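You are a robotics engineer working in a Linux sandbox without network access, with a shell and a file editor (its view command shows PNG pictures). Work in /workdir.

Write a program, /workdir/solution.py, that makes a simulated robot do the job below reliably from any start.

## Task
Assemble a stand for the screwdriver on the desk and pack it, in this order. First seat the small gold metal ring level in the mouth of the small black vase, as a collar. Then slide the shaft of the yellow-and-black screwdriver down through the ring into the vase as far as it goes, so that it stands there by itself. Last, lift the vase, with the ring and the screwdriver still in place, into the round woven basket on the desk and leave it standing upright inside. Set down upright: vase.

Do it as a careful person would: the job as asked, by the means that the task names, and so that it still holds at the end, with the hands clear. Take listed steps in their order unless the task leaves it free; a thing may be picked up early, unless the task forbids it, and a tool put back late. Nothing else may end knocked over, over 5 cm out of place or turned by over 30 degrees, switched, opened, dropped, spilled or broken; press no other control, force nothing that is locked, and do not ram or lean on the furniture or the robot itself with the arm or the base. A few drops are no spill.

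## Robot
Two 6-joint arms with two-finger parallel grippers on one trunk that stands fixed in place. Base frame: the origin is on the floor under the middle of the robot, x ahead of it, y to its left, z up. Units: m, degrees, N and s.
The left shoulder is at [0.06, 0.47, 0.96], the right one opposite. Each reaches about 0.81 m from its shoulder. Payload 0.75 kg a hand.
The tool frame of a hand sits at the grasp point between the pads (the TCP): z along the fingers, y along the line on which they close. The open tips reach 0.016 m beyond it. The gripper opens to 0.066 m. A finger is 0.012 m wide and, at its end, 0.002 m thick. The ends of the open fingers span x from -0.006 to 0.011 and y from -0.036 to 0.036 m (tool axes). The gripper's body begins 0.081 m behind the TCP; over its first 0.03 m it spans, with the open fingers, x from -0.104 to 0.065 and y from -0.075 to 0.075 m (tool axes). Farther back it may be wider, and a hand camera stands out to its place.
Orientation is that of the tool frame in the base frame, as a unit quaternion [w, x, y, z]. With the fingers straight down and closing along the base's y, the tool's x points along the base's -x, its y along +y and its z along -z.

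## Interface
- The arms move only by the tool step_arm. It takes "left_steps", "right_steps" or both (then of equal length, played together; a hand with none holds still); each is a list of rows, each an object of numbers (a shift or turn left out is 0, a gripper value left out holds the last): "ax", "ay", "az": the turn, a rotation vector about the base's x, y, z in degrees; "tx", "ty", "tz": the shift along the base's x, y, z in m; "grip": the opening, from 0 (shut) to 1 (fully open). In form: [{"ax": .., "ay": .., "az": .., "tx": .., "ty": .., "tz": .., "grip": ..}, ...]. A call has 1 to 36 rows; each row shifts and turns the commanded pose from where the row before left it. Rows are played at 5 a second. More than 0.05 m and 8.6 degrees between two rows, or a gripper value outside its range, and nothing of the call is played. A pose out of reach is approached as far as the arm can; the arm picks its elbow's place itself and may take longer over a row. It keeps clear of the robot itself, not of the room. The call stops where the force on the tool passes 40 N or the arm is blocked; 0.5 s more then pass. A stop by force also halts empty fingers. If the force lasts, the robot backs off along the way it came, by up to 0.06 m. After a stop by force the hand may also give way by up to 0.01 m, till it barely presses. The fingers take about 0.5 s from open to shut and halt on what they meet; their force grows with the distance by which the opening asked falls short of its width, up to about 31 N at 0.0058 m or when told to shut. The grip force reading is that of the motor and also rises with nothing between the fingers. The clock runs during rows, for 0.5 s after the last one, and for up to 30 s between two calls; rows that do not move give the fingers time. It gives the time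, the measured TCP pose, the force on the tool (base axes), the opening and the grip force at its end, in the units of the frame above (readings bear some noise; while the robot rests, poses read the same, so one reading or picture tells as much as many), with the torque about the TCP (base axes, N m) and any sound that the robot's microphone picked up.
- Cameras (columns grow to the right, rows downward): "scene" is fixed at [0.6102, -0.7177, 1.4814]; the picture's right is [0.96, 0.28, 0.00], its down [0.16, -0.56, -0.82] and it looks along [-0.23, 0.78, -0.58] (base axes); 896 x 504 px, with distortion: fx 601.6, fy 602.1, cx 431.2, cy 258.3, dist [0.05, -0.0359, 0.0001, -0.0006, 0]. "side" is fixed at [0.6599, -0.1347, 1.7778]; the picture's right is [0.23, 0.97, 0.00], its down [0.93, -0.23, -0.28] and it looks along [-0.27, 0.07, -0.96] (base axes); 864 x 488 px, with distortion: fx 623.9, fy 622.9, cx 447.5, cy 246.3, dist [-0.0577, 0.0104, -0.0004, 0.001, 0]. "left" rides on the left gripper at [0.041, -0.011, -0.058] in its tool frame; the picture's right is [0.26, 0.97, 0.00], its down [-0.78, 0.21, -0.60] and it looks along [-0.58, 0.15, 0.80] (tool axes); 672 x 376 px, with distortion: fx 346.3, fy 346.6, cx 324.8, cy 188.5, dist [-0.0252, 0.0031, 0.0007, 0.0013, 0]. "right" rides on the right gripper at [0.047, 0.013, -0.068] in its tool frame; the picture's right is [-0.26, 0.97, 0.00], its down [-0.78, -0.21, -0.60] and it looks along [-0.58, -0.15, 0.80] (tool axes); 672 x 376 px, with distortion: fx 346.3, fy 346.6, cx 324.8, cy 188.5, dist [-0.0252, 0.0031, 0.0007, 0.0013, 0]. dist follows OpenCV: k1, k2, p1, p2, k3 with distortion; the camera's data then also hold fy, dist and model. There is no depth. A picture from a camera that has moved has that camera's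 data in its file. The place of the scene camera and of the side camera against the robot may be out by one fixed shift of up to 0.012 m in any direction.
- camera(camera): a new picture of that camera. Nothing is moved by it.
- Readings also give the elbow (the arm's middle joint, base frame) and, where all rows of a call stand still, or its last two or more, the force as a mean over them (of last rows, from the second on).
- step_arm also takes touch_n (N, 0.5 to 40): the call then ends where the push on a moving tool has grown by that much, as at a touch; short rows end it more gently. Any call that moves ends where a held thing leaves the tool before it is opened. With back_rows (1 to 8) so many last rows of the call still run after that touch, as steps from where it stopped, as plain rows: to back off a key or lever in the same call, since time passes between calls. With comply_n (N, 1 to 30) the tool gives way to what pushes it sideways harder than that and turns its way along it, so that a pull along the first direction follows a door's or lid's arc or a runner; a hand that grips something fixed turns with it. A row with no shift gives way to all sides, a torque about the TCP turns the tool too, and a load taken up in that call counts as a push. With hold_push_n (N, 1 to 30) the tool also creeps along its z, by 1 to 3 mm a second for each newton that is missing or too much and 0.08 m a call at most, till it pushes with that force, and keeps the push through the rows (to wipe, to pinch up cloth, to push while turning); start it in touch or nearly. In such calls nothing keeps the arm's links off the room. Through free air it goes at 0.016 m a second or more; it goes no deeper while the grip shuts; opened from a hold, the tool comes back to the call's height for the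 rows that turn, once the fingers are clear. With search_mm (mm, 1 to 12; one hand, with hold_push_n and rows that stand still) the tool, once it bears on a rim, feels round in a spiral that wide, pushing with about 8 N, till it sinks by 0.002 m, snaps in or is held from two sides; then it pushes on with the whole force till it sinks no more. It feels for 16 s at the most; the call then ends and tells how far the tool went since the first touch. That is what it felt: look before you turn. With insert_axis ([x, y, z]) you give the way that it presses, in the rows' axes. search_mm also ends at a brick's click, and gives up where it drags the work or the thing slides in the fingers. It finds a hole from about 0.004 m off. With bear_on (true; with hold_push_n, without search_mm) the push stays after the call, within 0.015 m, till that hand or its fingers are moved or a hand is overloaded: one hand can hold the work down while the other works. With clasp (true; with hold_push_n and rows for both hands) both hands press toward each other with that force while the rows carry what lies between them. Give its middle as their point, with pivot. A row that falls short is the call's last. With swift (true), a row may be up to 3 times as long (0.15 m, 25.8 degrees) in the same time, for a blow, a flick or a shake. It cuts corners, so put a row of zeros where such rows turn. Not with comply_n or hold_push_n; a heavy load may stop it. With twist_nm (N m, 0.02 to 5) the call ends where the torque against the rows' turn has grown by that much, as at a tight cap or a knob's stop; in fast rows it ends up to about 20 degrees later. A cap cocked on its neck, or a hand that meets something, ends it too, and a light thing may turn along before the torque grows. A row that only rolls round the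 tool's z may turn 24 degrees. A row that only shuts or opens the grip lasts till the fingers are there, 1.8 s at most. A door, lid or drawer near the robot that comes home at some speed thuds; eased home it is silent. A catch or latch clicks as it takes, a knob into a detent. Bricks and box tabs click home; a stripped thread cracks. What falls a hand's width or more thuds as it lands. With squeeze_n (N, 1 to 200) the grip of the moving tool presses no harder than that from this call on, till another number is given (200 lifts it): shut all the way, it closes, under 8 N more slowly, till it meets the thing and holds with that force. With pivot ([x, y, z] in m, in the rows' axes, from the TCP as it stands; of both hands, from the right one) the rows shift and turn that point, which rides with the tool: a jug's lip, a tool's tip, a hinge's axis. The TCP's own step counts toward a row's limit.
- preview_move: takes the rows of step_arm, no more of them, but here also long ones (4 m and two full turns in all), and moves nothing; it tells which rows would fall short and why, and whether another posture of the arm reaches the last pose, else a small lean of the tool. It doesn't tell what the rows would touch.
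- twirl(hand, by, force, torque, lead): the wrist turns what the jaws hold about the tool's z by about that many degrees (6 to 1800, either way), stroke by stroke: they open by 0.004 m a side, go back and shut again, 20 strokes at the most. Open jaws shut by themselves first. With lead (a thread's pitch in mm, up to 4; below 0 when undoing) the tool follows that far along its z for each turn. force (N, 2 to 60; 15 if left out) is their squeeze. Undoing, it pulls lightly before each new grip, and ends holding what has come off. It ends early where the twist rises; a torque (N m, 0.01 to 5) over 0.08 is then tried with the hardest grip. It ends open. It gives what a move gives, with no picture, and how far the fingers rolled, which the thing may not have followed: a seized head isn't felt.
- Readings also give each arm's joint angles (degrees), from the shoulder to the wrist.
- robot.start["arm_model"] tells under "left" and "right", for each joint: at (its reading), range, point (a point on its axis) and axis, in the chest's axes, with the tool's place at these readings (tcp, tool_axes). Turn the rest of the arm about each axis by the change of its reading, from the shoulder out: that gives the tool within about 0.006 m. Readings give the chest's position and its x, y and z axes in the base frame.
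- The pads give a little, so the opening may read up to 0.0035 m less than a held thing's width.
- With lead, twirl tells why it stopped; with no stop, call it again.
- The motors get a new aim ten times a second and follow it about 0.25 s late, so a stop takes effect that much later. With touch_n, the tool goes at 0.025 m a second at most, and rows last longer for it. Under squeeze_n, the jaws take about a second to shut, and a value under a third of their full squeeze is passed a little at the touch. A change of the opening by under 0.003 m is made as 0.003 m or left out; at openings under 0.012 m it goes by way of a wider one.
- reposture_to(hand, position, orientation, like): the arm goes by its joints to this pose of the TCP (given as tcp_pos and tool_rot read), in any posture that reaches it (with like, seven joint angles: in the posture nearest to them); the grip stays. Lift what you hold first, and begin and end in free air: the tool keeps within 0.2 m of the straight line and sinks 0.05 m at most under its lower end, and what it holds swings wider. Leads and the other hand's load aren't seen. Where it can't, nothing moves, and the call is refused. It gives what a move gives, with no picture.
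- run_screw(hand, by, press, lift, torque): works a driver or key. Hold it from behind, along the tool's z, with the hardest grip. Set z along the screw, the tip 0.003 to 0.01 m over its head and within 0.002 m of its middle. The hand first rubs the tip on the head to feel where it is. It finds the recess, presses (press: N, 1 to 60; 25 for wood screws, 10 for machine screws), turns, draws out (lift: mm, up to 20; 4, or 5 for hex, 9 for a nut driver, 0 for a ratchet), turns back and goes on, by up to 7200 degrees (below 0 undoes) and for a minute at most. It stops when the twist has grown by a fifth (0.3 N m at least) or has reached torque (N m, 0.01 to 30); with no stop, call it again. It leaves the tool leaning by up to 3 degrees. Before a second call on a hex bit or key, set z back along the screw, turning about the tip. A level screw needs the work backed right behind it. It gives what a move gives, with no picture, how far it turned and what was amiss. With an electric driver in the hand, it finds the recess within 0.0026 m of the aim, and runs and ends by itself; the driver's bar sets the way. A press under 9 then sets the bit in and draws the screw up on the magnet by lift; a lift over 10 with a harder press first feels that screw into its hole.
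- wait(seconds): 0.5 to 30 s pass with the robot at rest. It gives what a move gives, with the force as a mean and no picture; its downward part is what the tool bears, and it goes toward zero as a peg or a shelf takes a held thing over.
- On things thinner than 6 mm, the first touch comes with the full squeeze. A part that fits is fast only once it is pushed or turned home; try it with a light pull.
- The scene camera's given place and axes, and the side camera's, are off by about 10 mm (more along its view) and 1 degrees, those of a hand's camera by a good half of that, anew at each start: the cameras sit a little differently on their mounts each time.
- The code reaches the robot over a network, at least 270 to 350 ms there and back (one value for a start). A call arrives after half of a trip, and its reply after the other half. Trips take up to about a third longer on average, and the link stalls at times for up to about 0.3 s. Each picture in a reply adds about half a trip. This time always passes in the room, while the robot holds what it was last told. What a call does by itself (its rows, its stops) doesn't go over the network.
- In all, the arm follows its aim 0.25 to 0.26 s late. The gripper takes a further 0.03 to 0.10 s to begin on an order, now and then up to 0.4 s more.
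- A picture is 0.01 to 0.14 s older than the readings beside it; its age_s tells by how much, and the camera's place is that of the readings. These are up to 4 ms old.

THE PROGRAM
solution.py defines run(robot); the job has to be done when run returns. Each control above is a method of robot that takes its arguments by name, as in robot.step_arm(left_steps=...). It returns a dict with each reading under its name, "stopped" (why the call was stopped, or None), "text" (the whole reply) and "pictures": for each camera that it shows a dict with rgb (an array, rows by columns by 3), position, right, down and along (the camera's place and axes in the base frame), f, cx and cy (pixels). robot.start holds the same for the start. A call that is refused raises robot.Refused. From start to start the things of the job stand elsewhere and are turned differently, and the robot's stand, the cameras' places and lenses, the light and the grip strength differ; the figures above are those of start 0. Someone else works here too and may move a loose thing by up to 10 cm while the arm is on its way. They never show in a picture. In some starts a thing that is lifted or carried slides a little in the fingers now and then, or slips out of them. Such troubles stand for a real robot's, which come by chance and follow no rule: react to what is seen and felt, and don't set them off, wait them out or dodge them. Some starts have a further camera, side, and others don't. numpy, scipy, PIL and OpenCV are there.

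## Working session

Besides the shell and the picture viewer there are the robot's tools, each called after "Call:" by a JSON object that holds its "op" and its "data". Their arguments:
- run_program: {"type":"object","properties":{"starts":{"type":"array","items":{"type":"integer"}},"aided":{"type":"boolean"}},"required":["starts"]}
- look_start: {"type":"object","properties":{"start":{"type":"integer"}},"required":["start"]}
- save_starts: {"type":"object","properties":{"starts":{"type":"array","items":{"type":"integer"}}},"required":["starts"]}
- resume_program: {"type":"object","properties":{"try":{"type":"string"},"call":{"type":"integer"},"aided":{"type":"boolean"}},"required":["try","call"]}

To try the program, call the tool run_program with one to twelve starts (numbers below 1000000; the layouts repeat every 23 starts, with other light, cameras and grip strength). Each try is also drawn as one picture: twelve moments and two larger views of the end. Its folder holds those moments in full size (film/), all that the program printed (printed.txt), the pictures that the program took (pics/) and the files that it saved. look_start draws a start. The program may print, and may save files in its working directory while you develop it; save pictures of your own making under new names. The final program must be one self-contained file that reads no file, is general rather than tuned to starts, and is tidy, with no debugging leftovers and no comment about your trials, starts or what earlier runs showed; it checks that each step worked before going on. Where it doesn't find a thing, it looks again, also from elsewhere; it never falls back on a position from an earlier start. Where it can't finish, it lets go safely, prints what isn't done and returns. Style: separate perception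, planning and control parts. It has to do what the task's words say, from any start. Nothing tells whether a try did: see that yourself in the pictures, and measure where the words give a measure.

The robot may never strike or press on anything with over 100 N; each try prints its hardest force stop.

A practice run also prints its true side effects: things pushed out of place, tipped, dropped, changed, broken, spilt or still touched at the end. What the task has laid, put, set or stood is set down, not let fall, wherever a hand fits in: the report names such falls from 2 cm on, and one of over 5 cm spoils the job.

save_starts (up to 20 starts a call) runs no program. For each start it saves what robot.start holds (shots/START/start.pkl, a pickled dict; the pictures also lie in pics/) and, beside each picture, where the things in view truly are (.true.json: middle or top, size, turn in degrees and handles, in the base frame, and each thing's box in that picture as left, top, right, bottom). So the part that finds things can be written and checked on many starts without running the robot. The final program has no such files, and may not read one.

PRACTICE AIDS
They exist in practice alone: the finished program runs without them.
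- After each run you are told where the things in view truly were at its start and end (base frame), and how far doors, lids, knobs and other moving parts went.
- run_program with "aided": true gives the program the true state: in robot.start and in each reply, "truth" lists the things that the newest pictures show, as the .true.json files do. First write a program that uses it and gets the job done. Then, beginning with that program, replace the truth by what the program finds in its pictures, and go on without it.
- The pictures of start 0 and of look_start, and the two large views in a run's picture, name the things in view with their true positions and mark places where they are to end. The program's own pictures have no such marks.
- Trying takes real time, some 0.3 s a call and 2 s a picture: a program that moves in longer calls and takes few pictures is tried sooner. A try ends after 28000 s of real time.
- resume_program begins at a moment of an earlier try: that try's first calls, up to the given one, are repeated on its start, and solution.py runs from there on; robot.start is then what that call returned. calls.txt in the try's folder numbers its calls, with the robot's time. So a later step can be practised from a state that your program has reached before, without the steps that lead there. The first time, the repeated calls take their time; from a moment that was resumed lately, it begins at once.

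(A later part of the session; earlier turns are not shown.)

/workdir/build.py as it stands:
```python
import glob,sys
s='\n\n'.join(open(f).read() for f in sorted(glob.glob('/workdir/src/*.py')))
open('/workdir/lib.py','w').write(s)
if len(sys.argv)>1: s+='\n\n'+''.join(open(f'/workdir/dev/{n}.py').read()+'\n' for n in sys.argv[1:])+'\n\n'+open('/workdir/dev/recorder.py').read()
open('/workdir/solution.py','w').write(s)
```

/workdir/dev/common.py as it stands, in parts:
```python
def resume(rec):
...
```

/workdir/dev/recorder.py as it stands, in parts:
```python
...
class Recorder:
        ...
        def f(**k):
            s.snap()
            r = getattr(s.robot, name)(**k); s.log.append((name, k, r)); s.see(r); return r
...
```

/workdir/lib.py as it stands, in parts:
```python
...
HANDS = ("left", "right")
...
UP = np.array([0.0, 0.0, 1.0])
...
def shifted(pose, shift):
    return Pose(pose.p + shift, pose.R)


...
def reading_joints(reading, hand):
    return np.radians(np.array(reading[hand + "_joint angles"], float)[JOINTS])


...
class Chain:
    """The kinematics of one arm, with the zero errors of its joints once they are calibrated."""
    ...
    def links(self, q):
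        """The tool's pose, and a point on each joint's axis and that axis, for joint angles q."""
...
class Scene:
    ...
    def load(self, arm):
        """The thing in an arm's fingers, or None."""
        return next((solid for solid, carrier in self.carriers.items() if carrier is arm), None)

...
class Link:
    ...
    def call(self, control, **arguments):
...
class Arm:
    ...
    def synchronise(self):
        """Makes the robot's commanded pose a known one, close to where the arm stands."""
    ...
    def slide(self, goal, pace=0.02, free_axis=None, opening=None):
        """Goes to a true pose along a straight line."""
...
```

```bash
cd /workdir && cat > t13.py <<'EOF'
from off import *
import glob
def moments(c,q):
    pose,points,axes=c.links(q); m=np.zeros(6)
    for place,mass,k in ((points[2],.9,2),(points[4],.75,3),(.6*points[4]+.4*pose.p,.75,5)):
        m[:k]+=np.sum(np.cross(place-points,-9.81*mass*UP)*axes,axis=1)[:k]
    return m
def jac(c,q):
    pose,points,axes=c.links(q); return np.vstack([np.cross(axes,pose.p-points).T,axes.T])
for name in ['012_start18','012_start19','012_start20','018_start2','018_start4','019_start0','019_start6','019_start1']:
    log,notes=pickle.load(open(f'runs/{name}/log.pkl','rb')); out=name
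    for h in HANDS:
        c=Chain(log[0][2],h); D=[]; prev=None
        for n,k,x in log:
            if 'left_tcp_pos' not in x: continue
            q=reading_joints(x,h)
            if n=='step_arm' and len(k.get(h+'_steps',[]))>3 and not x['stopped']:
                tau=jac(c,q).T@np.r_[x[h+'_ft_force'],x[h+'_torque']]; D.append(np.r_[np.abs(tau),np.abs(moments(c,q)),np.abs(q-prev)])
            prev=q
        D=np.array(D)
        for j,(a,b) in ((1,(.38,.095)),(2,(.27,.025))):
            ok=D[:,12+j]>.05; ratio=D[ok,j]/(a+b*D[ok,6+j]); out+=' %s%d %.2f/%.2f'%(h[0],j+1,np.percentile(ratio,50),np.percentile(ratio,90))
        if name=='019_start1' and h=='right': print(D[np.argsort(D[:,7])][::6][:,[1,7,2,8,4,0]].round(2))
    print(out)
EOF
python3 t13.py
```

```text
012_start18 l2 1.16/2.28 l3 12.11/16.03 r2 1.05/2.07 r3 10.72/14.84
012_start19 l2 0.85/2.09 l3 9.86/16.45 r2 0.80/2.02 r3 13.31/15.58
012_start20 l2 1.17/2.17 l3 9.89/14.73 r2 1.16/1.93 r3 13.00/15.08
018_start2 l2 0.97/2.38 l3 10.00/15.21 r2 1.14/2.42 r3 11.29/16.19
018_start4 l2 1.53/2.48 l3 10.35/18.36 r2 1.23/3.85 r3 11.07/16.38
019_start0 l2 1.33/2.56 l3 14.44/17.74 r2 1.93/3.78 r3 8.82/16.30
019_start6 l2 0.75/2.63 l3 9.63/15.36 r2 1.92/3.47 r3 10.67/16.77
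[[ 0.24  2.42  4.21  4.48  2.13  0.35]
 [ 0.12  2.44  2.62  4.48  1.85  0.16]
 [ 0.61  5.35  5.08  4.7   3.08  1.05]
 [ 1.19  6.7   3.43  4.44  3.19  2.69]
 [ 0.09  6.81  4.66  4.82  3.09  1.67]
 [ 1.6   7.01  5.48  4.74  3.82  0.45]
 [ 1.35  7.47  3.59  4.31  4.57  2.95]
 [ 3.77  8.14  6.06  3.79  5.07  0.9 ]
 [ 2.53  8.2   4.51  3.76  4.14  0.52]
 [ 0.34  8.32  4.81  4.7   3.29  1.79]
 [ 2.35  8.73  5.91  4.4   5.64  3.51]
 [ 3.15  9.68  2.32  4.48  2.49  1.38]
 [ 4.3  10.41  2.07  4.48  0.45  0.49]
 [ 2.77 10.85  2.18  4.73  0.17  0.49]]
019_start1 l2 1.09/2.95 l3 10.83/17.65 r2 1.14/2.52 r3 11.97/15.99
```

```bash
cd /workdir && cat > t13.py <<'EOF'
from off import *
for name in sys.argv[1:]:
    log,notes=pickle.load(open(f'runs/{name}/log.pkl','rb')); out=name
    for h in HANDS:
        D=[]
        for n,k,x in log:
            if n=='step_arm' and len(k.get(h+'_steps',[]))>1 and not x['stopped']:
                D.append([np.degrees(reading_joints(x,h)[2]),np.linalg.norm(x[h+'_ft_force'])])
        D=np.array(D); out+=' | '+h[0]
        for a,b in ((25,38),(38,48),(48,58),(58,75),(75,100),(100,140)):
            s=D[(D[:,0]>a)&(D[:,0]<=b),1]; out+=' %2.0f'%s.max() if len(s) else '  -'
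    print(out)
EOF
python3 t13.py 012_start18 012_start19 012_start20 018_start2 018_start4 019_start0 019_start6 019_start1 006_start9
```

```text
012_start18 | l  - 29 23 25  - 17 | r 31 29 24 21 20 13
012_start19 | l  - 28 25 27  - 17 | r 31 29 26 22 22 12
012_start20 | l  - 28 22 25  - 15 | r 29 32 22 23 22 15
018_start2 | l  - 26 26 26 21 16 | r 29 29 25 21 21 12
018_start4 | l  - 31 29 29 19 23 | r 20 33 26 25 22 18
019_start0 | l  - 31 30 27 20 18 | r 34 33 29 27 22 17
019_start6 | l  - 26 30 25 20 16 | r 27 32 31 24 23 18
019_start1 | l  - 33 26 29 27 17 | r 32 35 27 25 22 18
006_start9 | l  -  - 20 21 17 14 | r 31  - 28 27 19 16
```

```bash
cd /workdir && cat > dev/lift.py <<'EOF'
def main(rec):
    job = resume(rec); arm = job.arms["right"]; home = arm.pose
    def go(tag, f):
        t0 = job.link.reading["time_s"]
        try: f(); s = ""
        except Setback as e: s = "STOP " + str(e)[39:48] + str(e)[95:112]
        x = job.link.reading; print(tag, "%.1fs" % (x["time_s"] - t0), arm.pose.p.round(3), np.degrees(arm.joints).round()[1:3], np.round(x["right_ft_force"]), s)
    for pace in (0.02, 0.02, 0.02, 0.01, 0.005):
        go("down", lambda: arm.slide(shifted(home, [-.002, -.005, 0.012]), 0.005, UP)); go("out", lambda: arm.slide(home, 0.003, UP))
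        go("lift %.3f" % pace, lambda: arm.slide(shifted(arm.pose, 0.09 * UP), pace, UP))
EOF
python3 build.py state common lift
```

```text
(no output)
```

Call:
{"op": "resume_program", "data": {"try": "019_start1", "call": 183}}

```text
start 1: the program ran to its end; ended at 305 s after 20 calls; force stops 3, the hardest at 40 N; side effects: clay vase is still touched; picture: runs/022_start1/film.png
truly, at the start (base frame, m): throwing ring middle [0.4, 0.06, 0.805], turned 0.0 degrees; clay vase middle [0.37, 0.18, 0.855], turned 0.0 degrees; cross screwdriver middle [0.53, -0.02, 0.815], turned 0.0 degrees; coiled basket middle [0.364, -0.137, 0.835], turned -92.0 degrees; display turntable switch middle [0.486, 0.16, 0.846], turned to -0.0 degrees (shut 0.0, open 36.0); clay hen middle [0.38, 0.34, 0.848], turned -90.0 degrees; voice fader middle [0.402, -0.27, 0.85], slid to 0.0 (shut 0.0, open 0.064); keys fader middle [0.402, -0.326, 0.85], slid to 0.0 (shut 0.0, open 0.064); display turntable plate middle [0.61, 0.23, 0.841], turned to 0.0 degrees (shut 0.0, open 360.0); display turntable middle [0.59, 0.23, 0.817], turned -90.0 degrees; voice bass knob middle [0.51, -0.27, 0.85], turned to 130.0 degrees (shut 0.0, open 260.0); voice treble knob middle [0.562, -0.27, 0.85], turned to 130.0 degrees (shut 0.0, open 260.0); tape fader middle [0.402, -0.382, 0.85], slid to 0.0 (shut 0.0, open 0.064); keys bass knob middle [0.51, -0.326, 0.85], turned to 130.0 degrees (shut 0.0, open 260.0)
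truly, at the end (base frame, m): throwing ring middle [0.368, 0.181, 0.996], turned 22.0 degrees; clay vase middle [0.368, 0.181, 0.94], turned -3.0 degrees; cross screwdriver middle [0.366, 0.179, 0.997], turned -86.0 degrees; coiled basket middle [0.364, -0.137, 0.835], turned -92.0 degrees; display turntable switch middle [0.486, 0.16, 0.846], turned to -0.0 degrees (shut 0.0, open 36.0); clay hen middle [0.38, 0.34, 0.848], turned -90.0 degrees; display turntable middle [0.59, 0.23, 0.817], turned -90.0 degrees; display turntable plate middle [0.61, 0.23, 0.841], turned to 0.0 degrees (shut 0.0, open 360.0)
truly, parts that move: display turntable switch turns from 0 (shut) to 36 (open) degrees: -0 at the start, -0 to -0 on the way, -0 at the end; voice fader slides from 0 (shut) to 64 (open) mm: 0 at the start, 0 to 0 on the way, 0 at the end; keys fader slides from 0 (shut) to 64 (open) mm: 0 at the start, 0 to 0 on the way, 0 at the end; display turntable plate turns from 0 (shut) to 360 (open) degrees: 0 at the start, 0 to 0 on the way, 0 at the end; voice bass knob turns from 0 (shut) to 260 (open) degrees: 130 at the start, 130 to 130 on the way, 130 at the end; voice treble knob turns from 0 (shut) to 260 (open) degrees: 130 at the start, 130 to 130 on the way, 130 at the end; tape fader slides from 0 (shut) to 64 (open) mm: 0 at the start, 0 to 0 on the way, 0 at the end; keys bass knob turns from 0 (shut) to 260 (open) degrees: 130 at the start, 130 to 130 on the way, 130 at the end
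down 1.9s [0.37  0.176 0.897] [49. 63.] [ 11.  26. -12.] 
out 1.8s [0.371 0.182 0.897] [50. 61.] [-11. -23.   1.] 
lift 0.020 3.2s [0.371 0.183 0.924] [49. 55.] [ 2.  1. -2.] STOP ow 7 (rigt at 40 N (the re
down 2.2s [0.369 0.177 0.899] [49. 63.] [ 11.  30. -10.] 
out 1.9s [0.375 0.181 0.898] [50. 61.] [ -8. -23.   2.] 
lift 0.020 2.9s [0.37  0.18  0.901] [50. 58.] [ -6. -13.  -4.] STOP ow 6 (rigt at 40 N (the re
down 2.0s [0.37  0.178 0.9  ] [49. 63.] [ 12.  29. -10.] 
out 1.9s [0.372 0.181 0.897] [50. 61.] [-10. -23.   1.] 
lift 0.020 3.0s [0.371 0.182 0.912] [50. 57.] [ 1. -0. -3.] STOP ow 6 (rigt at 40 N (the re
down 2.0s [0.369 0.177 0.899] [49. 63.] [ 11.  30. -10.] 
out 1.8s [0.372 0.18  0.896] [50. 62.] [-10. -22.   2.] 
lift 0.010 3.1s [0.371 0.182 0.98 ] [45. 55.] [ -0.   0. -14.] 
down 4.2s [0.371 0.175 0.908] [48. 63.] [-1.  1.  2.] 
out 2.4s [0.372 0.183 0.896] [51. 61.] [ -8. -24.   0.] 
lift 0.005 4.9s [0.371 0.183 0.981] [45. 54.] [  2.   4. -13.]
```

```bash
cd /workdir && cat > dev/lift.py <<'EOF'
def main(rec):
    job = resume(rec); arm = job.arms["right"]; home = arm.pose
    def go(tag, rows):
        t0 = job.link.reading["time_s"]
        x = job.link.call("step_arm", right_steps=rows); s = (x["stopped"] or ""); s = s[11:17] + s[72:84]
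        print(tag, "%.1fs" % (x["time_s"] - t0), arm.pose.p.round(3), np.degrees(arm.joints).round()[1:], np.round(x["right_ft_force"]), s)
    def reset():
        arm.synchronise(); arm.slide(shifted(home, [-.002, -.005, 0.012]), 0.005, UP); arm.slide(home, 0.003, UP)
    pre = [dict(tz=.009, ax=.645, ay=-.29)] * 4
    up = lambda d, n: [dict(tz=d)] * n
    reset(); go("pre", pre); go("steady .018x10", up(.018, 10))
    reset(); go("pre", pre); go(".018x5", up(.018, 5))
    reset(); go("pre", pre); go(".014x7", up(.014, 7))
    reset(); go("jump+.009x9", [dict(tz=.045, ax=2.58, ay=-1.17)] + up(.009, 9))
    reset(); go("pre", pre); go(".03x3", up(.03, 3))
    reset(); go("pre", pre); go("inward .018x5", [dict(tz=.018, tx=-.003, ty=-.006)] * 5)
    reset(); go("pre", pre); go("inward .01x9", [dict(tz=.01, tx=-.0015, ty=-.003)] * 9)
EOF
python3 build.py state common lift
```

```text
(no output)
```

Call:
{"op": "resume_program", "data": {"try": "019_start1", "call": 183}}

```text
start 1: the program ran to its end; ended at 329 s after 36 calls; force stops 5, the hardest at 40 N; side effects: clay vase is still touched; picture: runs/023_start1/film.png
truly, at the start (base frame, m): throwing ring middle [0.4, 0.06, 0.805], turned 0.0 degrees; clay vase middle [0.37, 0.18, 0.855], turned 0.0 degrees; cross screwdriver middle [0.53, -0.02, 0.815], turned 0.0 degrees; coiled basket middle [0.364, -0.137, 0.835], turned -92.0 degrees; display turntable switch middle [0.486, 0.16, 0.846], turned to -0.0 degrees (shut 0.0, open 36.0); clay hen middle [0.38, 0.34, 0.848], turned -90.0 degrees; voice fader middle [0.402, -0.27, 0.85], slid to 0.0 (shut 0.0, open 0.064); keys fader middle [0.402, -0.326, 0.85], slid to 0.0 (shut 0.0, open 0.064); display turntable plate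 middle [0.61, 0.23, 0.841], turned to 0.0 degrees (shut 0.0, open 360.0); display turntable middle [0.59, 0.23, 0.817], turned -90.0 degrees; voice bass knob middle [0.51, -0.27, 0.85], turned to 130.0 degrees (shut 0.0, open 260.0); voice treble knob middle [0.562, -0.27, 0.85], turned to 130.0 degrees (shut 0.0, open 260.0); tape fader middle [0.402, -0.382, 0.85], slid to 0.0 (shut 0.0, open 0.064); keys bass knob middle [0.51, -0.326, 0.85], turned to 130.0 degrees (shut 0.0, open 260.0)
truly, at the end (base frame, m): throwing ring middle [0.359, 0.16, 1.012], turned 26.0 degrees; clay vase middle [0.359, 0.161, 0.956], turned 1.0 degrees; cross screwdriver middle [0.357, 0.157, 1.013], turned -16.0 degrees; coiled basket middle [0.364, -0.137, 0.835], turned -92.0 degrees; display turntable switch middle [0.486, 0.16, 0.846], turned to -0.0 degrees (shut 0.0, open 36.0); clay hen middle [0.38, 0.34, 0.848], turned -90.0 degrees; display turntable middle [0.59, 0.23, 0.817], turned -90.0 degrees; display turntable plate middle [0.61, 0.23, 0.841], turned to 0.0 degrees (shut 0.0, open 360.0)
truly, parts that move: display turntable switch turns from 0 (shut) to 36 (open) degrees: -0 at the start, -0 to -0 on the way, -0 at the end; voice fader slides from 0 (shut) to 64 (open) mm: 0 at the start, 0 to 0 on the way, 0 at the end; keys fader slides from 0 (shut) to 64 (open) mm: 0 at the start, 0 to 0 on the way, 0 at the end; display turntable plate turns from 0 (shut) to 360 (open) degrees: 0 at the start, 0 to 0 on the way, 0 at the end; voice bass knob turns from 0 (shut) to 260 (open) degrees: 130 at the start, 130 to 130 on the way, 130 at the end; voice treble knob turns from 0 (shut) to 260 (open) degrees: 130 at the start, 130 to 130 on the way, 130 at the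 end; tape fader slides from 0 (shut) to 64 (open) mm: 0 at the start, 0 to 0 on the way, 0 at the end; keys bass knob turns from 0 (shut) to 260 (open) degrees: 130 at the start, 130 to 130 on the way, 130 at the end
pre 1.8s [0.373 0.184 0.902] [50. 61. -9.  9. 11.] [  8.  23. -10.] 
steady .018x10 2.2s [0.376 0.186 0.933] [50. 53. -5. 21.  7.] [4. 8. 2.] row 6  40 N (the r
pre 1.6s [0.373 0.183 0.899] [50. 61. -5.  9.  7.] [  2.   6. -10.] 
.018x5 2.0s [0.376 0.185 0.924] [50. 54. -2. 19.  4.] [4. 8. 1.] row 5  40 N (the r
pre 1.6s [0.373 0.182 0.903] [50. 62. -2.  8.  3.] [14. 28. -9.] 
.014x7 2.2s [0.378 0.186 0.996] [45. 51. -1. 23.  2.] [ -0.   1. -12.] 
jump+.009x9 3.0s [0.373 0.187 0.93 ] [50. 54. -0. 20.  2.] [ 5. 10.  3.] row 10t 40 N (the 
pre 1.7s [0.373 0.182 0.898] [50. 61. -1.  8.  3.] [ 11.  23. -11.] 
.03x3 1.8s [0.377 0.186 0.939] [49. 53. -1. 21.  2.] [ 4. 10.  1.] row 3  40 N (the r
pre 1.6s [0.371 0.183 0.897] [50. 61.  2.  8. -0.] [  8.  19. -10.] 
inward .018x5 1.4s [0.368 0.176 0.897] [49. 63.  1.  9.  0.] [ -7. -17.   0.] row 3  40 N (the r
pre 1.6s [0.37  0.184 0.9  ] [50. 61.  0.  8.  2.] [ 13.  24. -11.] 
inward .01x9 2.6s [0.362 0.163 0.997] [38. 65.  0. 16.  2.] [10. 23. -6.]
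```

```bash
cd /workdir && ls && wc -l src/*.py && cat src/50_control.py
```

```text
__pycache__
a1.py
a2.py
a3.py
a4.py
a5.py
ba.py
build.py
camvar.py
crops.py
dev
devlib.py
fing.py
fing2.py
fit1.py
kin.py
layouts.npy
lib.py
mkstate.py
mont.py
off.py
pics
prof.py
runs
sfm.py
shots
solution.py
src
start0
survey.py
t1.py
t10.py
t11.py
t12.py
t13.py
t2.py
t3.py
t4.py
t5.py
t6.py
t7.py
t8.py
t9.py
tab.py
tl.py
v
  282 src/10_geometry.py
  156 src/20_calibration.py
  278 src/30_perception.py
   47 src/35_clutter.py
  176 src/38_scene.py
  199 src/40_planning.py
  144 src/50_control.py
  315 src/60_job.py
 1597 total
# ======================================================================================
# Control
# ======================================================================================

# A soft joint rests behind its aim: it sags by SAG x its gravity moment, and friction holds it
# up to PLAY + PLAY_PER_LOAD x that moment to either side (degrees; moments in N m).
SAG = np.array([0.0, 0.163, 0.09, 0.73, 0.73, 0.0])
PLAY = np.array([0.16, 0.38, 0.27, 0.16, 0.16, 0.17])
PLAY_PER_LOAD = np.array([0.0, 0.095, 0.025, 0.0, 0.0, 0.0])
TAKE_UP = np.radians([0.15, 0.2, 0.2, 0.2, 0.2, 0.2])  # the travel over which half of the play is taken up
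NIMBLE = np.array([0.7, 0.25, 0.8, 1.0, 1.0, 0.3])  # how much each joint is used for the last millimetres


class Link:
    """The line to the robot, which keeps the newest readings."""

    def __init__(self, robot):
        self.robot = robot
        self.reading = robot.start

    def call(self, control, **arguments):
        try:
            reply = getattr(self.robot, control)(**arguments)
        except self.robot.Refused as refusal:
            raise Setback(f"{control} was refused: {refusal}") from refusal
        if "left_tcp_pos" in reply:
            self.reading = reply
        return reply

    def picture(self, camera):
        return View(camera, self.call("camera", camera=camera)["pictures"][camera], self.reading)


class Arm:
    """Moves one hand to true poses, making up for the sag and the friction of its joints."""

    def __init__(self, link, hand, chain):
        self.link, self.hand, self.chain = link, hand, chain
        self.synchronise()

    @property
    def joints(self):
        """The joint angles, refined with the pose reading, which is the finer of the two."""
        coarse = reading_joints(self.link.reading, self.hand)
        pose, points, axes = self.chain.links(coarse)
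        jacobian = np.cross(axes, pose.p - points).T
        miss = reading_pose(self.link.reading, self.hand).p - pose.p
        return coarse + jacobian.T @ np.linalg.solve(jacobian @ jacobian.T + 0.01 * np.eye(3), miss)

    @property
    def pose(self):
        return self.chain.true_pose(self.joints)

    @property
    def opening(self):
        return self.link.reading[self.hand + "_gripper_width"]

    def synchronise(self):
        """Makes the robot's commanded pose a known one, close to where the arm stands."""
        q = self.joints
        self.push = np.zeros(6)  # each joint's place within its play, from -1 to 1
        self.command = self.chain.pose(q - self.lag(q, self.push))
        x, y, z, w = Rotation.from_matrix(self.command.R).as_quat()
        self.link.call("reposture_to", hand=self.hand, position=self.command.p.tolist(),
                       orientation=[float(w), float(x), float(y), float(z)],
                       like=np.degrees(np.insert(q, 2, 0.0)).tolist())

    def sag_and_play(self, q):
        pose, points, axes = self.chain.links(q)
        masses = ((points[2], 0.9, 2), (points[4], 0.75, 3), (0.6 * points[4] + 0.4 * pose.p, 0.75, 5))
        moment = np.zeros(6)
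        for place, mass, carriers in masses:
            moment[:carriers] += np.sum(np.cross(place - points, -9.81 * mass * UP) * axes, axis=1)[:carriers]
        return np.radians(SAG * moment), np.radians(PLAY + PLAY_PER_LOAD * np.abs(moment))

    def lag(self, q, push):
        sag, play = self.sag_and_play(q)
        return sag - push * play

    def follow(self, path, opening=None, **options):
        """Plays a list of joint angles, one a row. What the lag model misses now is carried along."""
        previous = self.joints
        expected = self.chain.pose(previous - self.lag(previous, self.push))
        shift, twist = self.command.p - expected.p, self.command.R @ expected.R.T
        rows, length = [], 0.0
        for q in path:
            self.push = np.clip(self.push + (q - previous) / TAKE_UP, -1, 1)
            length += np.linalg.norm(self.chain.pose(q).p - self.chain.pose(previous).p)
            previous = q
            aim = self.chain.pose(q - self.lag(q, self.push))
            share = np.exp(-length / 0.25)
            aim = Pose(aim.p + share * shift, turn(share * turn_vector(twist)) @ aim.R)
            step = np.r_[aim.p - self.command.p, np.degrees(turn_vector(aim.R @ self.command.R.T))]
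            parts = int(max(np.linalg.norm(step[:3]) / 0.049, np.linalg.norm(step[3:]) / 8.5)) + 1
            rows += [dict(zip(("tx", "ty", "tz", "ax", "ay", "az"), (step / parts).tolist())) for _ in range(parts)]
            self.command = aim
        rows.append({"tz": 0.0})
        if opening is not None:
            rows[0]["grip"] = opening / FULL_OPENING
        for first in range(0, len(rows), 36):
            reply = self.link.call("step_arm", **{self.hand + "_steps": rows[first:first + 36]}, **options)
            if reply["stopped"]:
                self.synchronise()
                raise Setback(f"the {self.hand} arm was stopped: {reply['stopped']}")

    def swing(self, goal, pace=0.03, **options):
        """Goes to joint angles along a straight line in joint space."""
        start = self.joints
        travel = np.linalg.norm(self.chain.pose(goal).p - self.chain.pose(start).p)
        count = int(max(travel / pace, np.abs(goal - start).max() / (4 * pace))) + 1
        self.follow([start + (goal - start) * s for s in eased(count)], **options)

    def slide(self, goal, pace=0.02, free_axis=None, opening=None):
        """Goes to a true pose along a straight line."""
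        q, start = self.joints, self.pose
        twist = turn_vector(goal.R @ start.R.T)
        count = int(max(np.linalg.norm(goal.p - start.p) / pace, np.linalg.norm(twist) / (4 * pace))) + 1
        path = []
        for s in eased(count):
            q = self.chain.solve(Pose(start.p + s * (goal.p - start.p), turn(s * twist) @ start.R), q, free_axis)
            if q is None:
                raise Setback(f"the {self.hand} hand cannot reach {goal.p.round(3)}")
            path.append(q)
        self.follow(path, opening)

    def nudge(self, shift):
        """Shifts the TCP by a few millimetres, mainly with the joints that have the least friction."""
        q = self.joints
        pose, points, axes = self.chain.links(q + self.chain.zero_error)
        jacobian = np.cross(axes, pose.p - points).T * NIMBLE
        self.follow([q + NIMBLE * (jacobian.T @ np.linalg.solve(jacobian @ jacobian.T + 1e-4 * np.eye(3), shift))])

    def settle(self, goal, tolerance=0.0012, free_axis=None, pace=0.02):
        """Slides to a pose, then corrects until the readings agree with its place."""
        self.slide(goal, pace, free_axis)
        for _ in range(6):
            miss = goal.p - self.pose.p
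            if np.linalg.norm(miss) < tolerance:
                break
            self.nudge(miss)

    def grip(self, opening, squeeze=200):
        rows = [{"grip": opening / FULL_OPENING}, {"tz": 0.0}]
        self.link.call("step_arm", **{self.hand + "_steps": rows}, squeeze_n=squeeze)
```

```bash
cd /workdir && cat src/60_job.py
```

```text
# ======================================================================================
# The job
# ======================================================================================

WIDTHS = {RING: (0.036, 0.045), DRIVER: (0.02, 0.037), VASE: (0.034, 0.052)}  # openings that mean a good grip
SQUEEZE = {RING: 20, DRIVER: 200, VASE: 200}
LEVEL, ASKEW = np.radians([6, 20])
STEPS = {RING: "seating the ring level in the vase's mouth", DRIVER: "standing the screwdriver in the vase",
         VASE: "standing the vase in the basket"}
MOST_SETBACKS, MOST_REPEATS = 16, 5


def required(way, purpose):
    if way is None:
        raise Setback(f"there is no way to {purpose}")
    return way


class Job:
    """Does the three steps in their order, and looks before and after each."""

    def __init__(self, robot):
        self.link = Link(robot)
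        chains = {hand: Chain(robot.start, hand) for hand in HANDS}
        self.calibration = Calibration(chains, robot.start["pictures"])
        self.arms = {hand: Arm(self.link, hand, chains[hand]) for hand in HANDS}
        self.scene = Scene(self.link, self.calibration)
        self.planner = Planner(self.arms, self.scene)
        self.retreat = None  # the working arm, the pose where it is clear again, and its free axis
        self.origins = {}
        self.presses, self.ring_is_level, self.checked = 0, False, False

    # Deciding what comes next

    def work(self):
        """Takes step after step. After a setback it draws back and goes on from how things then stand."""
        setbacks = []
        while len(setbacks) < MOST_SETBACKS and all(setbacks.count(one) < MOST_REPEATS for one in setbacks):
            try:
                self.recover()
                while not self.checked:
                    self.step()
                print("Done: the vase stands in the basket, with the ring and the screwdriver in place.")
                return
            except Setback as setback:
                print(f"Setback: {setback}.")
                setbacks.append(str(setback))
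        self.give_up()

    def is_done(self, solid):
        return self.scene.at_home(solid) and (solid is not RING or self.ring_is_level)

    def holder(self):
        return next((arm for arm in self.arms.values() if self.scene.load(arm)), None)

    def step(self):
        holder = self.holder()
        due = next((solid for solid in STEPS if not self.is_done(solid)), None)
        if self.scene.clutter is None:
            self.get_bearings()
        elif self.scene.lost:
            self.find()
        elif holder and self.scene.load(holder) is due:
            {RING: self.seat_ring, DRIVER: self.stand_driver, VASE: self.pack_vase}[due](holder)
        elif holder:
            self.put_back(holder)
        elif due is RING and self.scene.at_home(RING):
            self.level_ring()
        elif due:
            self.take(due)
        else:
            self.check_result()

    def recover(self):
        """Notes whether the load has been lost, and gets the working hand clear."""
        holder = self.holder()
        if holder and not self.holds(holder, self.scene.load(holder)):
            self.scene.lose(self.scene.load(holder))
        self.withdraw()

    def give_up(self):
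        """Sets down what is held, clears the hands away as far as that works, and tells what is left to do."""
        for action in (self.recover, lambda: self.holder() and self.put_back(self.holder()), self.park_all):
            try:
                action()
            except Setback as setback:
                print(f"Setback: {setback}.")
        for solid, step in STEPS.items():
            if not self.is_done(solid):
                print(f"Not done: {step}.")
        if all(map(self.is_done, STEPS)):
            print("Not done: the final check.")

    # Getting about

    def park(self, arm):
        goal = np.radians(PARK[arm.hand])
        if np.abs(arm.joints - goal).max() > 0.1:
            arm.follow(self.planner.route(arm, goal), None if self.scene.load(arm) else FULL_OPENING)

    def park_all(self, but=None):
        for arm in self.arms.values():
            if arm is not but and self.scene.load(arm) is not VASE:
                self.park(arm)

    def enter(self, way, opening=None):
        """Clears the other arm away and brings this one to the start of its way."""
        self.park_all(but=way.arm)
        start = shifted(way.goal, way.back)
        if self.scene.load(way.arm) is VASE:
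            way.arm.slide(start, pace=0.015, free_axis=UP)
        else:
            way.arm.follow(self.planner.route(way.arm, way.entry), opening)
        self.retreat = (way.arm, start, way.free_axis)

    def withdraw(self):
        if self.retreat:
            (arm, pose, free_axis), self.retreat = self.retreat, None
            arm.slide(pose, free_axis=free_axis)

    # Looking

    def get_bearings(self):
        """Looks the desk over from many places with both hands, calibrates, and finds what is where."""
        views = []
        for hand in ("left", "right"):
            self.arms[hand].swing(np.radians(PARK[hand]))
        for hand in ("right", "left"):
            for angles in SURVEY[hand]:
                self.arms[hand].swing(np.radians(angles), pace=0.04)
                views += self.scene.look(hand)
            self.arms[hand].swing(np.radians(PARK[hand]), pace=0.04)
        latest = self.scene.look()
        views += [View(name, picture, self.link.robot.start) for name, picture in self.link.robot.start["pictures"].items()]
        matches = self.calibration.fit(views + latest)
        if min(matches[hand] for hand in HANDS) < 100:
            raise Setback("the pictures of the desk do not agree well enough")
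        self.scene.find(latest)
        self.scene.find(views + latest)
        self.scene.clutter = Clutter(views + latest, self.scene.bodies())

    def find(self):
        """Looks for what is lost from where the arms wait, and then with each empty hand from above the desk."""
        self.park_all()
        views = self.scene.look()
        self.scene.find(views)
        for arm in self.arms.values():
            if self.scene.lost and self.scene.carriers.get(VASE) in self.arms.values():
                self.put_back(self.holder())
                self.park_all()
            if self.scene.lost and not self.scene.load(arm):
                for angles in SURVEY[arm.hand]:
                    arm.follow(self.planner.route(arm, np.radians(angles + RAISED)))
                    views = self.scene.look(arm.hand) + views
                self.park(arm)
                self.scene.find(views)
        if self.scene.lost:
            raise Setback(" and ".join(sorted(f"the {solid.name}" for solid in self.scene.lost)) + " cannot be found")
        if self.scene.at_home(DRIVER):
            self.scene.confirm(DRIVER, views)

    def watch(self):
        """Checks that the load is still held and that nothing has been moved. Returns the views by camera."""
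        views = self.scene.look()
        holder = self.holder()
        if holder and not self.holds(holder, self.scene.load(holder)):
            raise Setback(f"the {self.scene.load(holder).name} is no longer held")
        self.scene.follow(views)
        return {view.name: view for view in views}

    def check_result(self):
        self.park_all()
        views = self.scene.look()
        self.scene.follow(views)
        self.scene.confirm(VASE, views)
        self.scene.confirm(DRIVER, views)
        self.checked = True

    # Taking and letting go

    @staticmethod
    def holds(arm, solid):
        return WIDTHS[solid][0] < arm.opening < WIDTHS[solid][1]

    def take(self, solid):
        """Comes closer in stages with a look at each, grips the thing and lifts it."""
        plan = {RING: self.planner.take_ring, DRIVER: self.planner.take_driver, VASE: self.planner.take_vase}[solid]
        way = required(plan(), f"take the {solid.name}")
        arm, hold = way.arm, compose(inverse(self.scene.pose(solid)), way.goal)
        self.enter(way, OPENINGS[solid])
        self.watch()
        for share in (0.55, 0.25):
            arm.slide(shifted(compose(self.scene.pose(solid), hold), share * way.back), free_axis=way.free_axis)
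            self.watch()
        pose = self.origins[solid] = self.scene.pose(solid)
        arm.settle(compose(pose, hold), 0.0012 if solid is RING else 0.002, way.free_axis)
        arm.grip(0.0, SQUEEZE[solid])
        if not self.holds(arm, solid):
            arm.grip(OPENINGS[solid])
            self.scene.lose(solid)
            raise Setback(f"the fingers did not get a good grip on the {solid.name}")
        aside = arm.pose.R[:, 1] * (arm.pose.R[:, 1] @ (arm.pose.p - compose(pose, hold).p))
        self.scene.note(solid, shifted(pose, aside), arm)
        self.retreat = (arm, shifted(arm.pose, 0.09 * UP if solid is VASE else way.back), way.free_axis)
        self.withdraw()
        self.watch()

    def let_go(self, way, opening, carrier, back):
        """Opens the fingers and draws them straight back from the load."""
        solid = self.scene.load(way.arm)
        self.scene.note(solid, self.scene.pose(solid), carrier)
        way.arm.grip(opening)
        self.retreat = (way.arm, shifted(way.arm.pose, -back * way.arm.pose.R[:, 2]), way.free_axis)
        self.withdraw()

    def put_back(self, arm):
        """Sets the load down on the desk again, to be found and taken afresh."""
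        solid = self.scene.load(arm)
        way = required(self.planner.put_back(arm, self.origins[solid]), f"put the {solid.name} back")
        self.enter(way)
        arm.settle(shifted(way.goal, 0.008 * UP), 0.002, way.free_axis)
        arm.slide(shifted(way.goal, -0.001 * UP), pace=0.003, free_axis=way.free_axis)
        self.let_go(way, OPENINGS[solid], None, 0.09)
        self.scene.lose(solid)

    def bring(self, arm, plan):
        """Carries the load to the start of the way to its home. Without such a way it is put back."""
        solid = self.scene.load(arm)
        way = plan(arm, inverse(self.scene.places[solid]))
        if way is None:
            self.put_back(arm)
        self.enter(required(way, f"bring the {solid.name} to the {SEATS[solid].home.name} as it is held"))
        return way

    # The three steps

    def seat_ring(self, arm):
        way = self.bring(arm, self.planner.put_ring)

        def aim(offset):
            return self.planner.upright(arm, self.scene.pose(VASE).p + UP * (VASE.height + 0.003) + offset)

        for offset in (0.45 * way.back, 0.007 * UP):
            self.watch()
            arm.settle(aim(offset), 0.002)
        own = [self.watch()[arm.hand]]
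        self.scene.follow_in_hand(RING, own)
        mouth = self.scene.fit_on_desk(VASE, self.scene.pose(VASE), own)
        if mouth.score > 2 * LEAST_SCORE[VASE]:
            self.scene.note(VASE, mouth.pose, None)
        arm.settle(aim(0.0005 * UP), 0.001)
        self.presses, self.ring_is_level = 0, False
        self.let_go(way, 0.048, VASE, 0.05)
        self.scene.confirm(RING, self.scene.look())

    def level_ring(self):
        """Presses the ring home with both fingertips, one of them following its high side down."""
        ring = self.scene.pose(RING)
        tilt = lean(ring)
        across = np.arctan2(ring.R[1, 2], ring.R[0, 2]) + np.pi / 2
        yaws = across + np.arange(0, 2 * np.pi, np.pi if tilt > LEVEL else np.pi / 6)
        way = required(self.planner.press_ring(yaws), "press the ring home")
        arm, hold = way.arm, compose(inverse(self.scene.pose(VASE)), way.goal)
        self.enter(way, 2 * RING_RADIUS * np.cos(tilt) - 0.002)
        self.watch()

        def aim(height):
            return shifted(compose(self.scene.pose(VASE), hold), height * UP)

        arm.settle(aim(RING_RADIUS * np.sin(tilt) + 0.005))
        for angle in np.arange(tilt - 0.25, 0.15, -0.25):
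            arm.slide(aim(RING_RADIUS * np.sin(angle)), pace=0.002, opening=2 * RING_RADIUS * np.cos(angle) - 0.002)
        arm.slide(aim(-0.005), pace=0.002, opening=2 * RING_RADIUS - 0.003)
        self.withdraw()
        self.presses += 1
        self.scene.confirm(RING, self.scene.look())
        if lean(self.scene.pose(RING)) > LEVEL * (1 + self.presses) / 2:
            raise Setback("the ring is not level yet")
        self.ring_is_level = True

    def stand_driver(self, arm):
        way = self.bring(arm, self.planner.put_driver)
        ring = self.scene.fit_at_home(RING, list(self.watch().values()))
        if ring.score < LEAST_SCORE[RING] or lean(ring.pose) > ASKEW:
            self.ring_is_level = False
            self.scene.lose(RING)
            raise Setback("the ring no longer sits level in the vase")

        def aim(height):
            return self.planner.upright(arm, self.scene.pose(VASE).p + UP * height)

        for height in (RING_SEAT + 0.02, RING_SEAT - 0.015, DRIVER_SEAT + 0.02):
            arm.settle(aim(height), 0.002)
            self.watch()
        arm.slide(aim(DRIVER_SEAT - 0.002), pace=0.004)
        self.let_go(way, 0.06, VASE, 0.07)
        self.scene.confirm(DRIVER, self.scene.look())

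    def pack_vase(self, arm):
        way = self.bring(arm, self.planner.put_vase)
        spot = compose(way.goal, self.scene.places[VASE]).p - self.scene.pose(BASKET).p

        def aim(height):
            return self.planner.upright(arm, self.scene.pose(BASKET).p + spot + UP * height)

        self.watch()
        arm.slide(aim(0.02), pace=0.015, free_axis=UP)
        self.watch()
        arm.settle(aim(0.008), 0.002, UP)
        arm.slide(aim(-0.003), pace=0.003, free_axis=UP)
        self.let_go(way, FULL_OPENING, BASKET, 0.09)


def run(robot):
    Job(robot).work()
```

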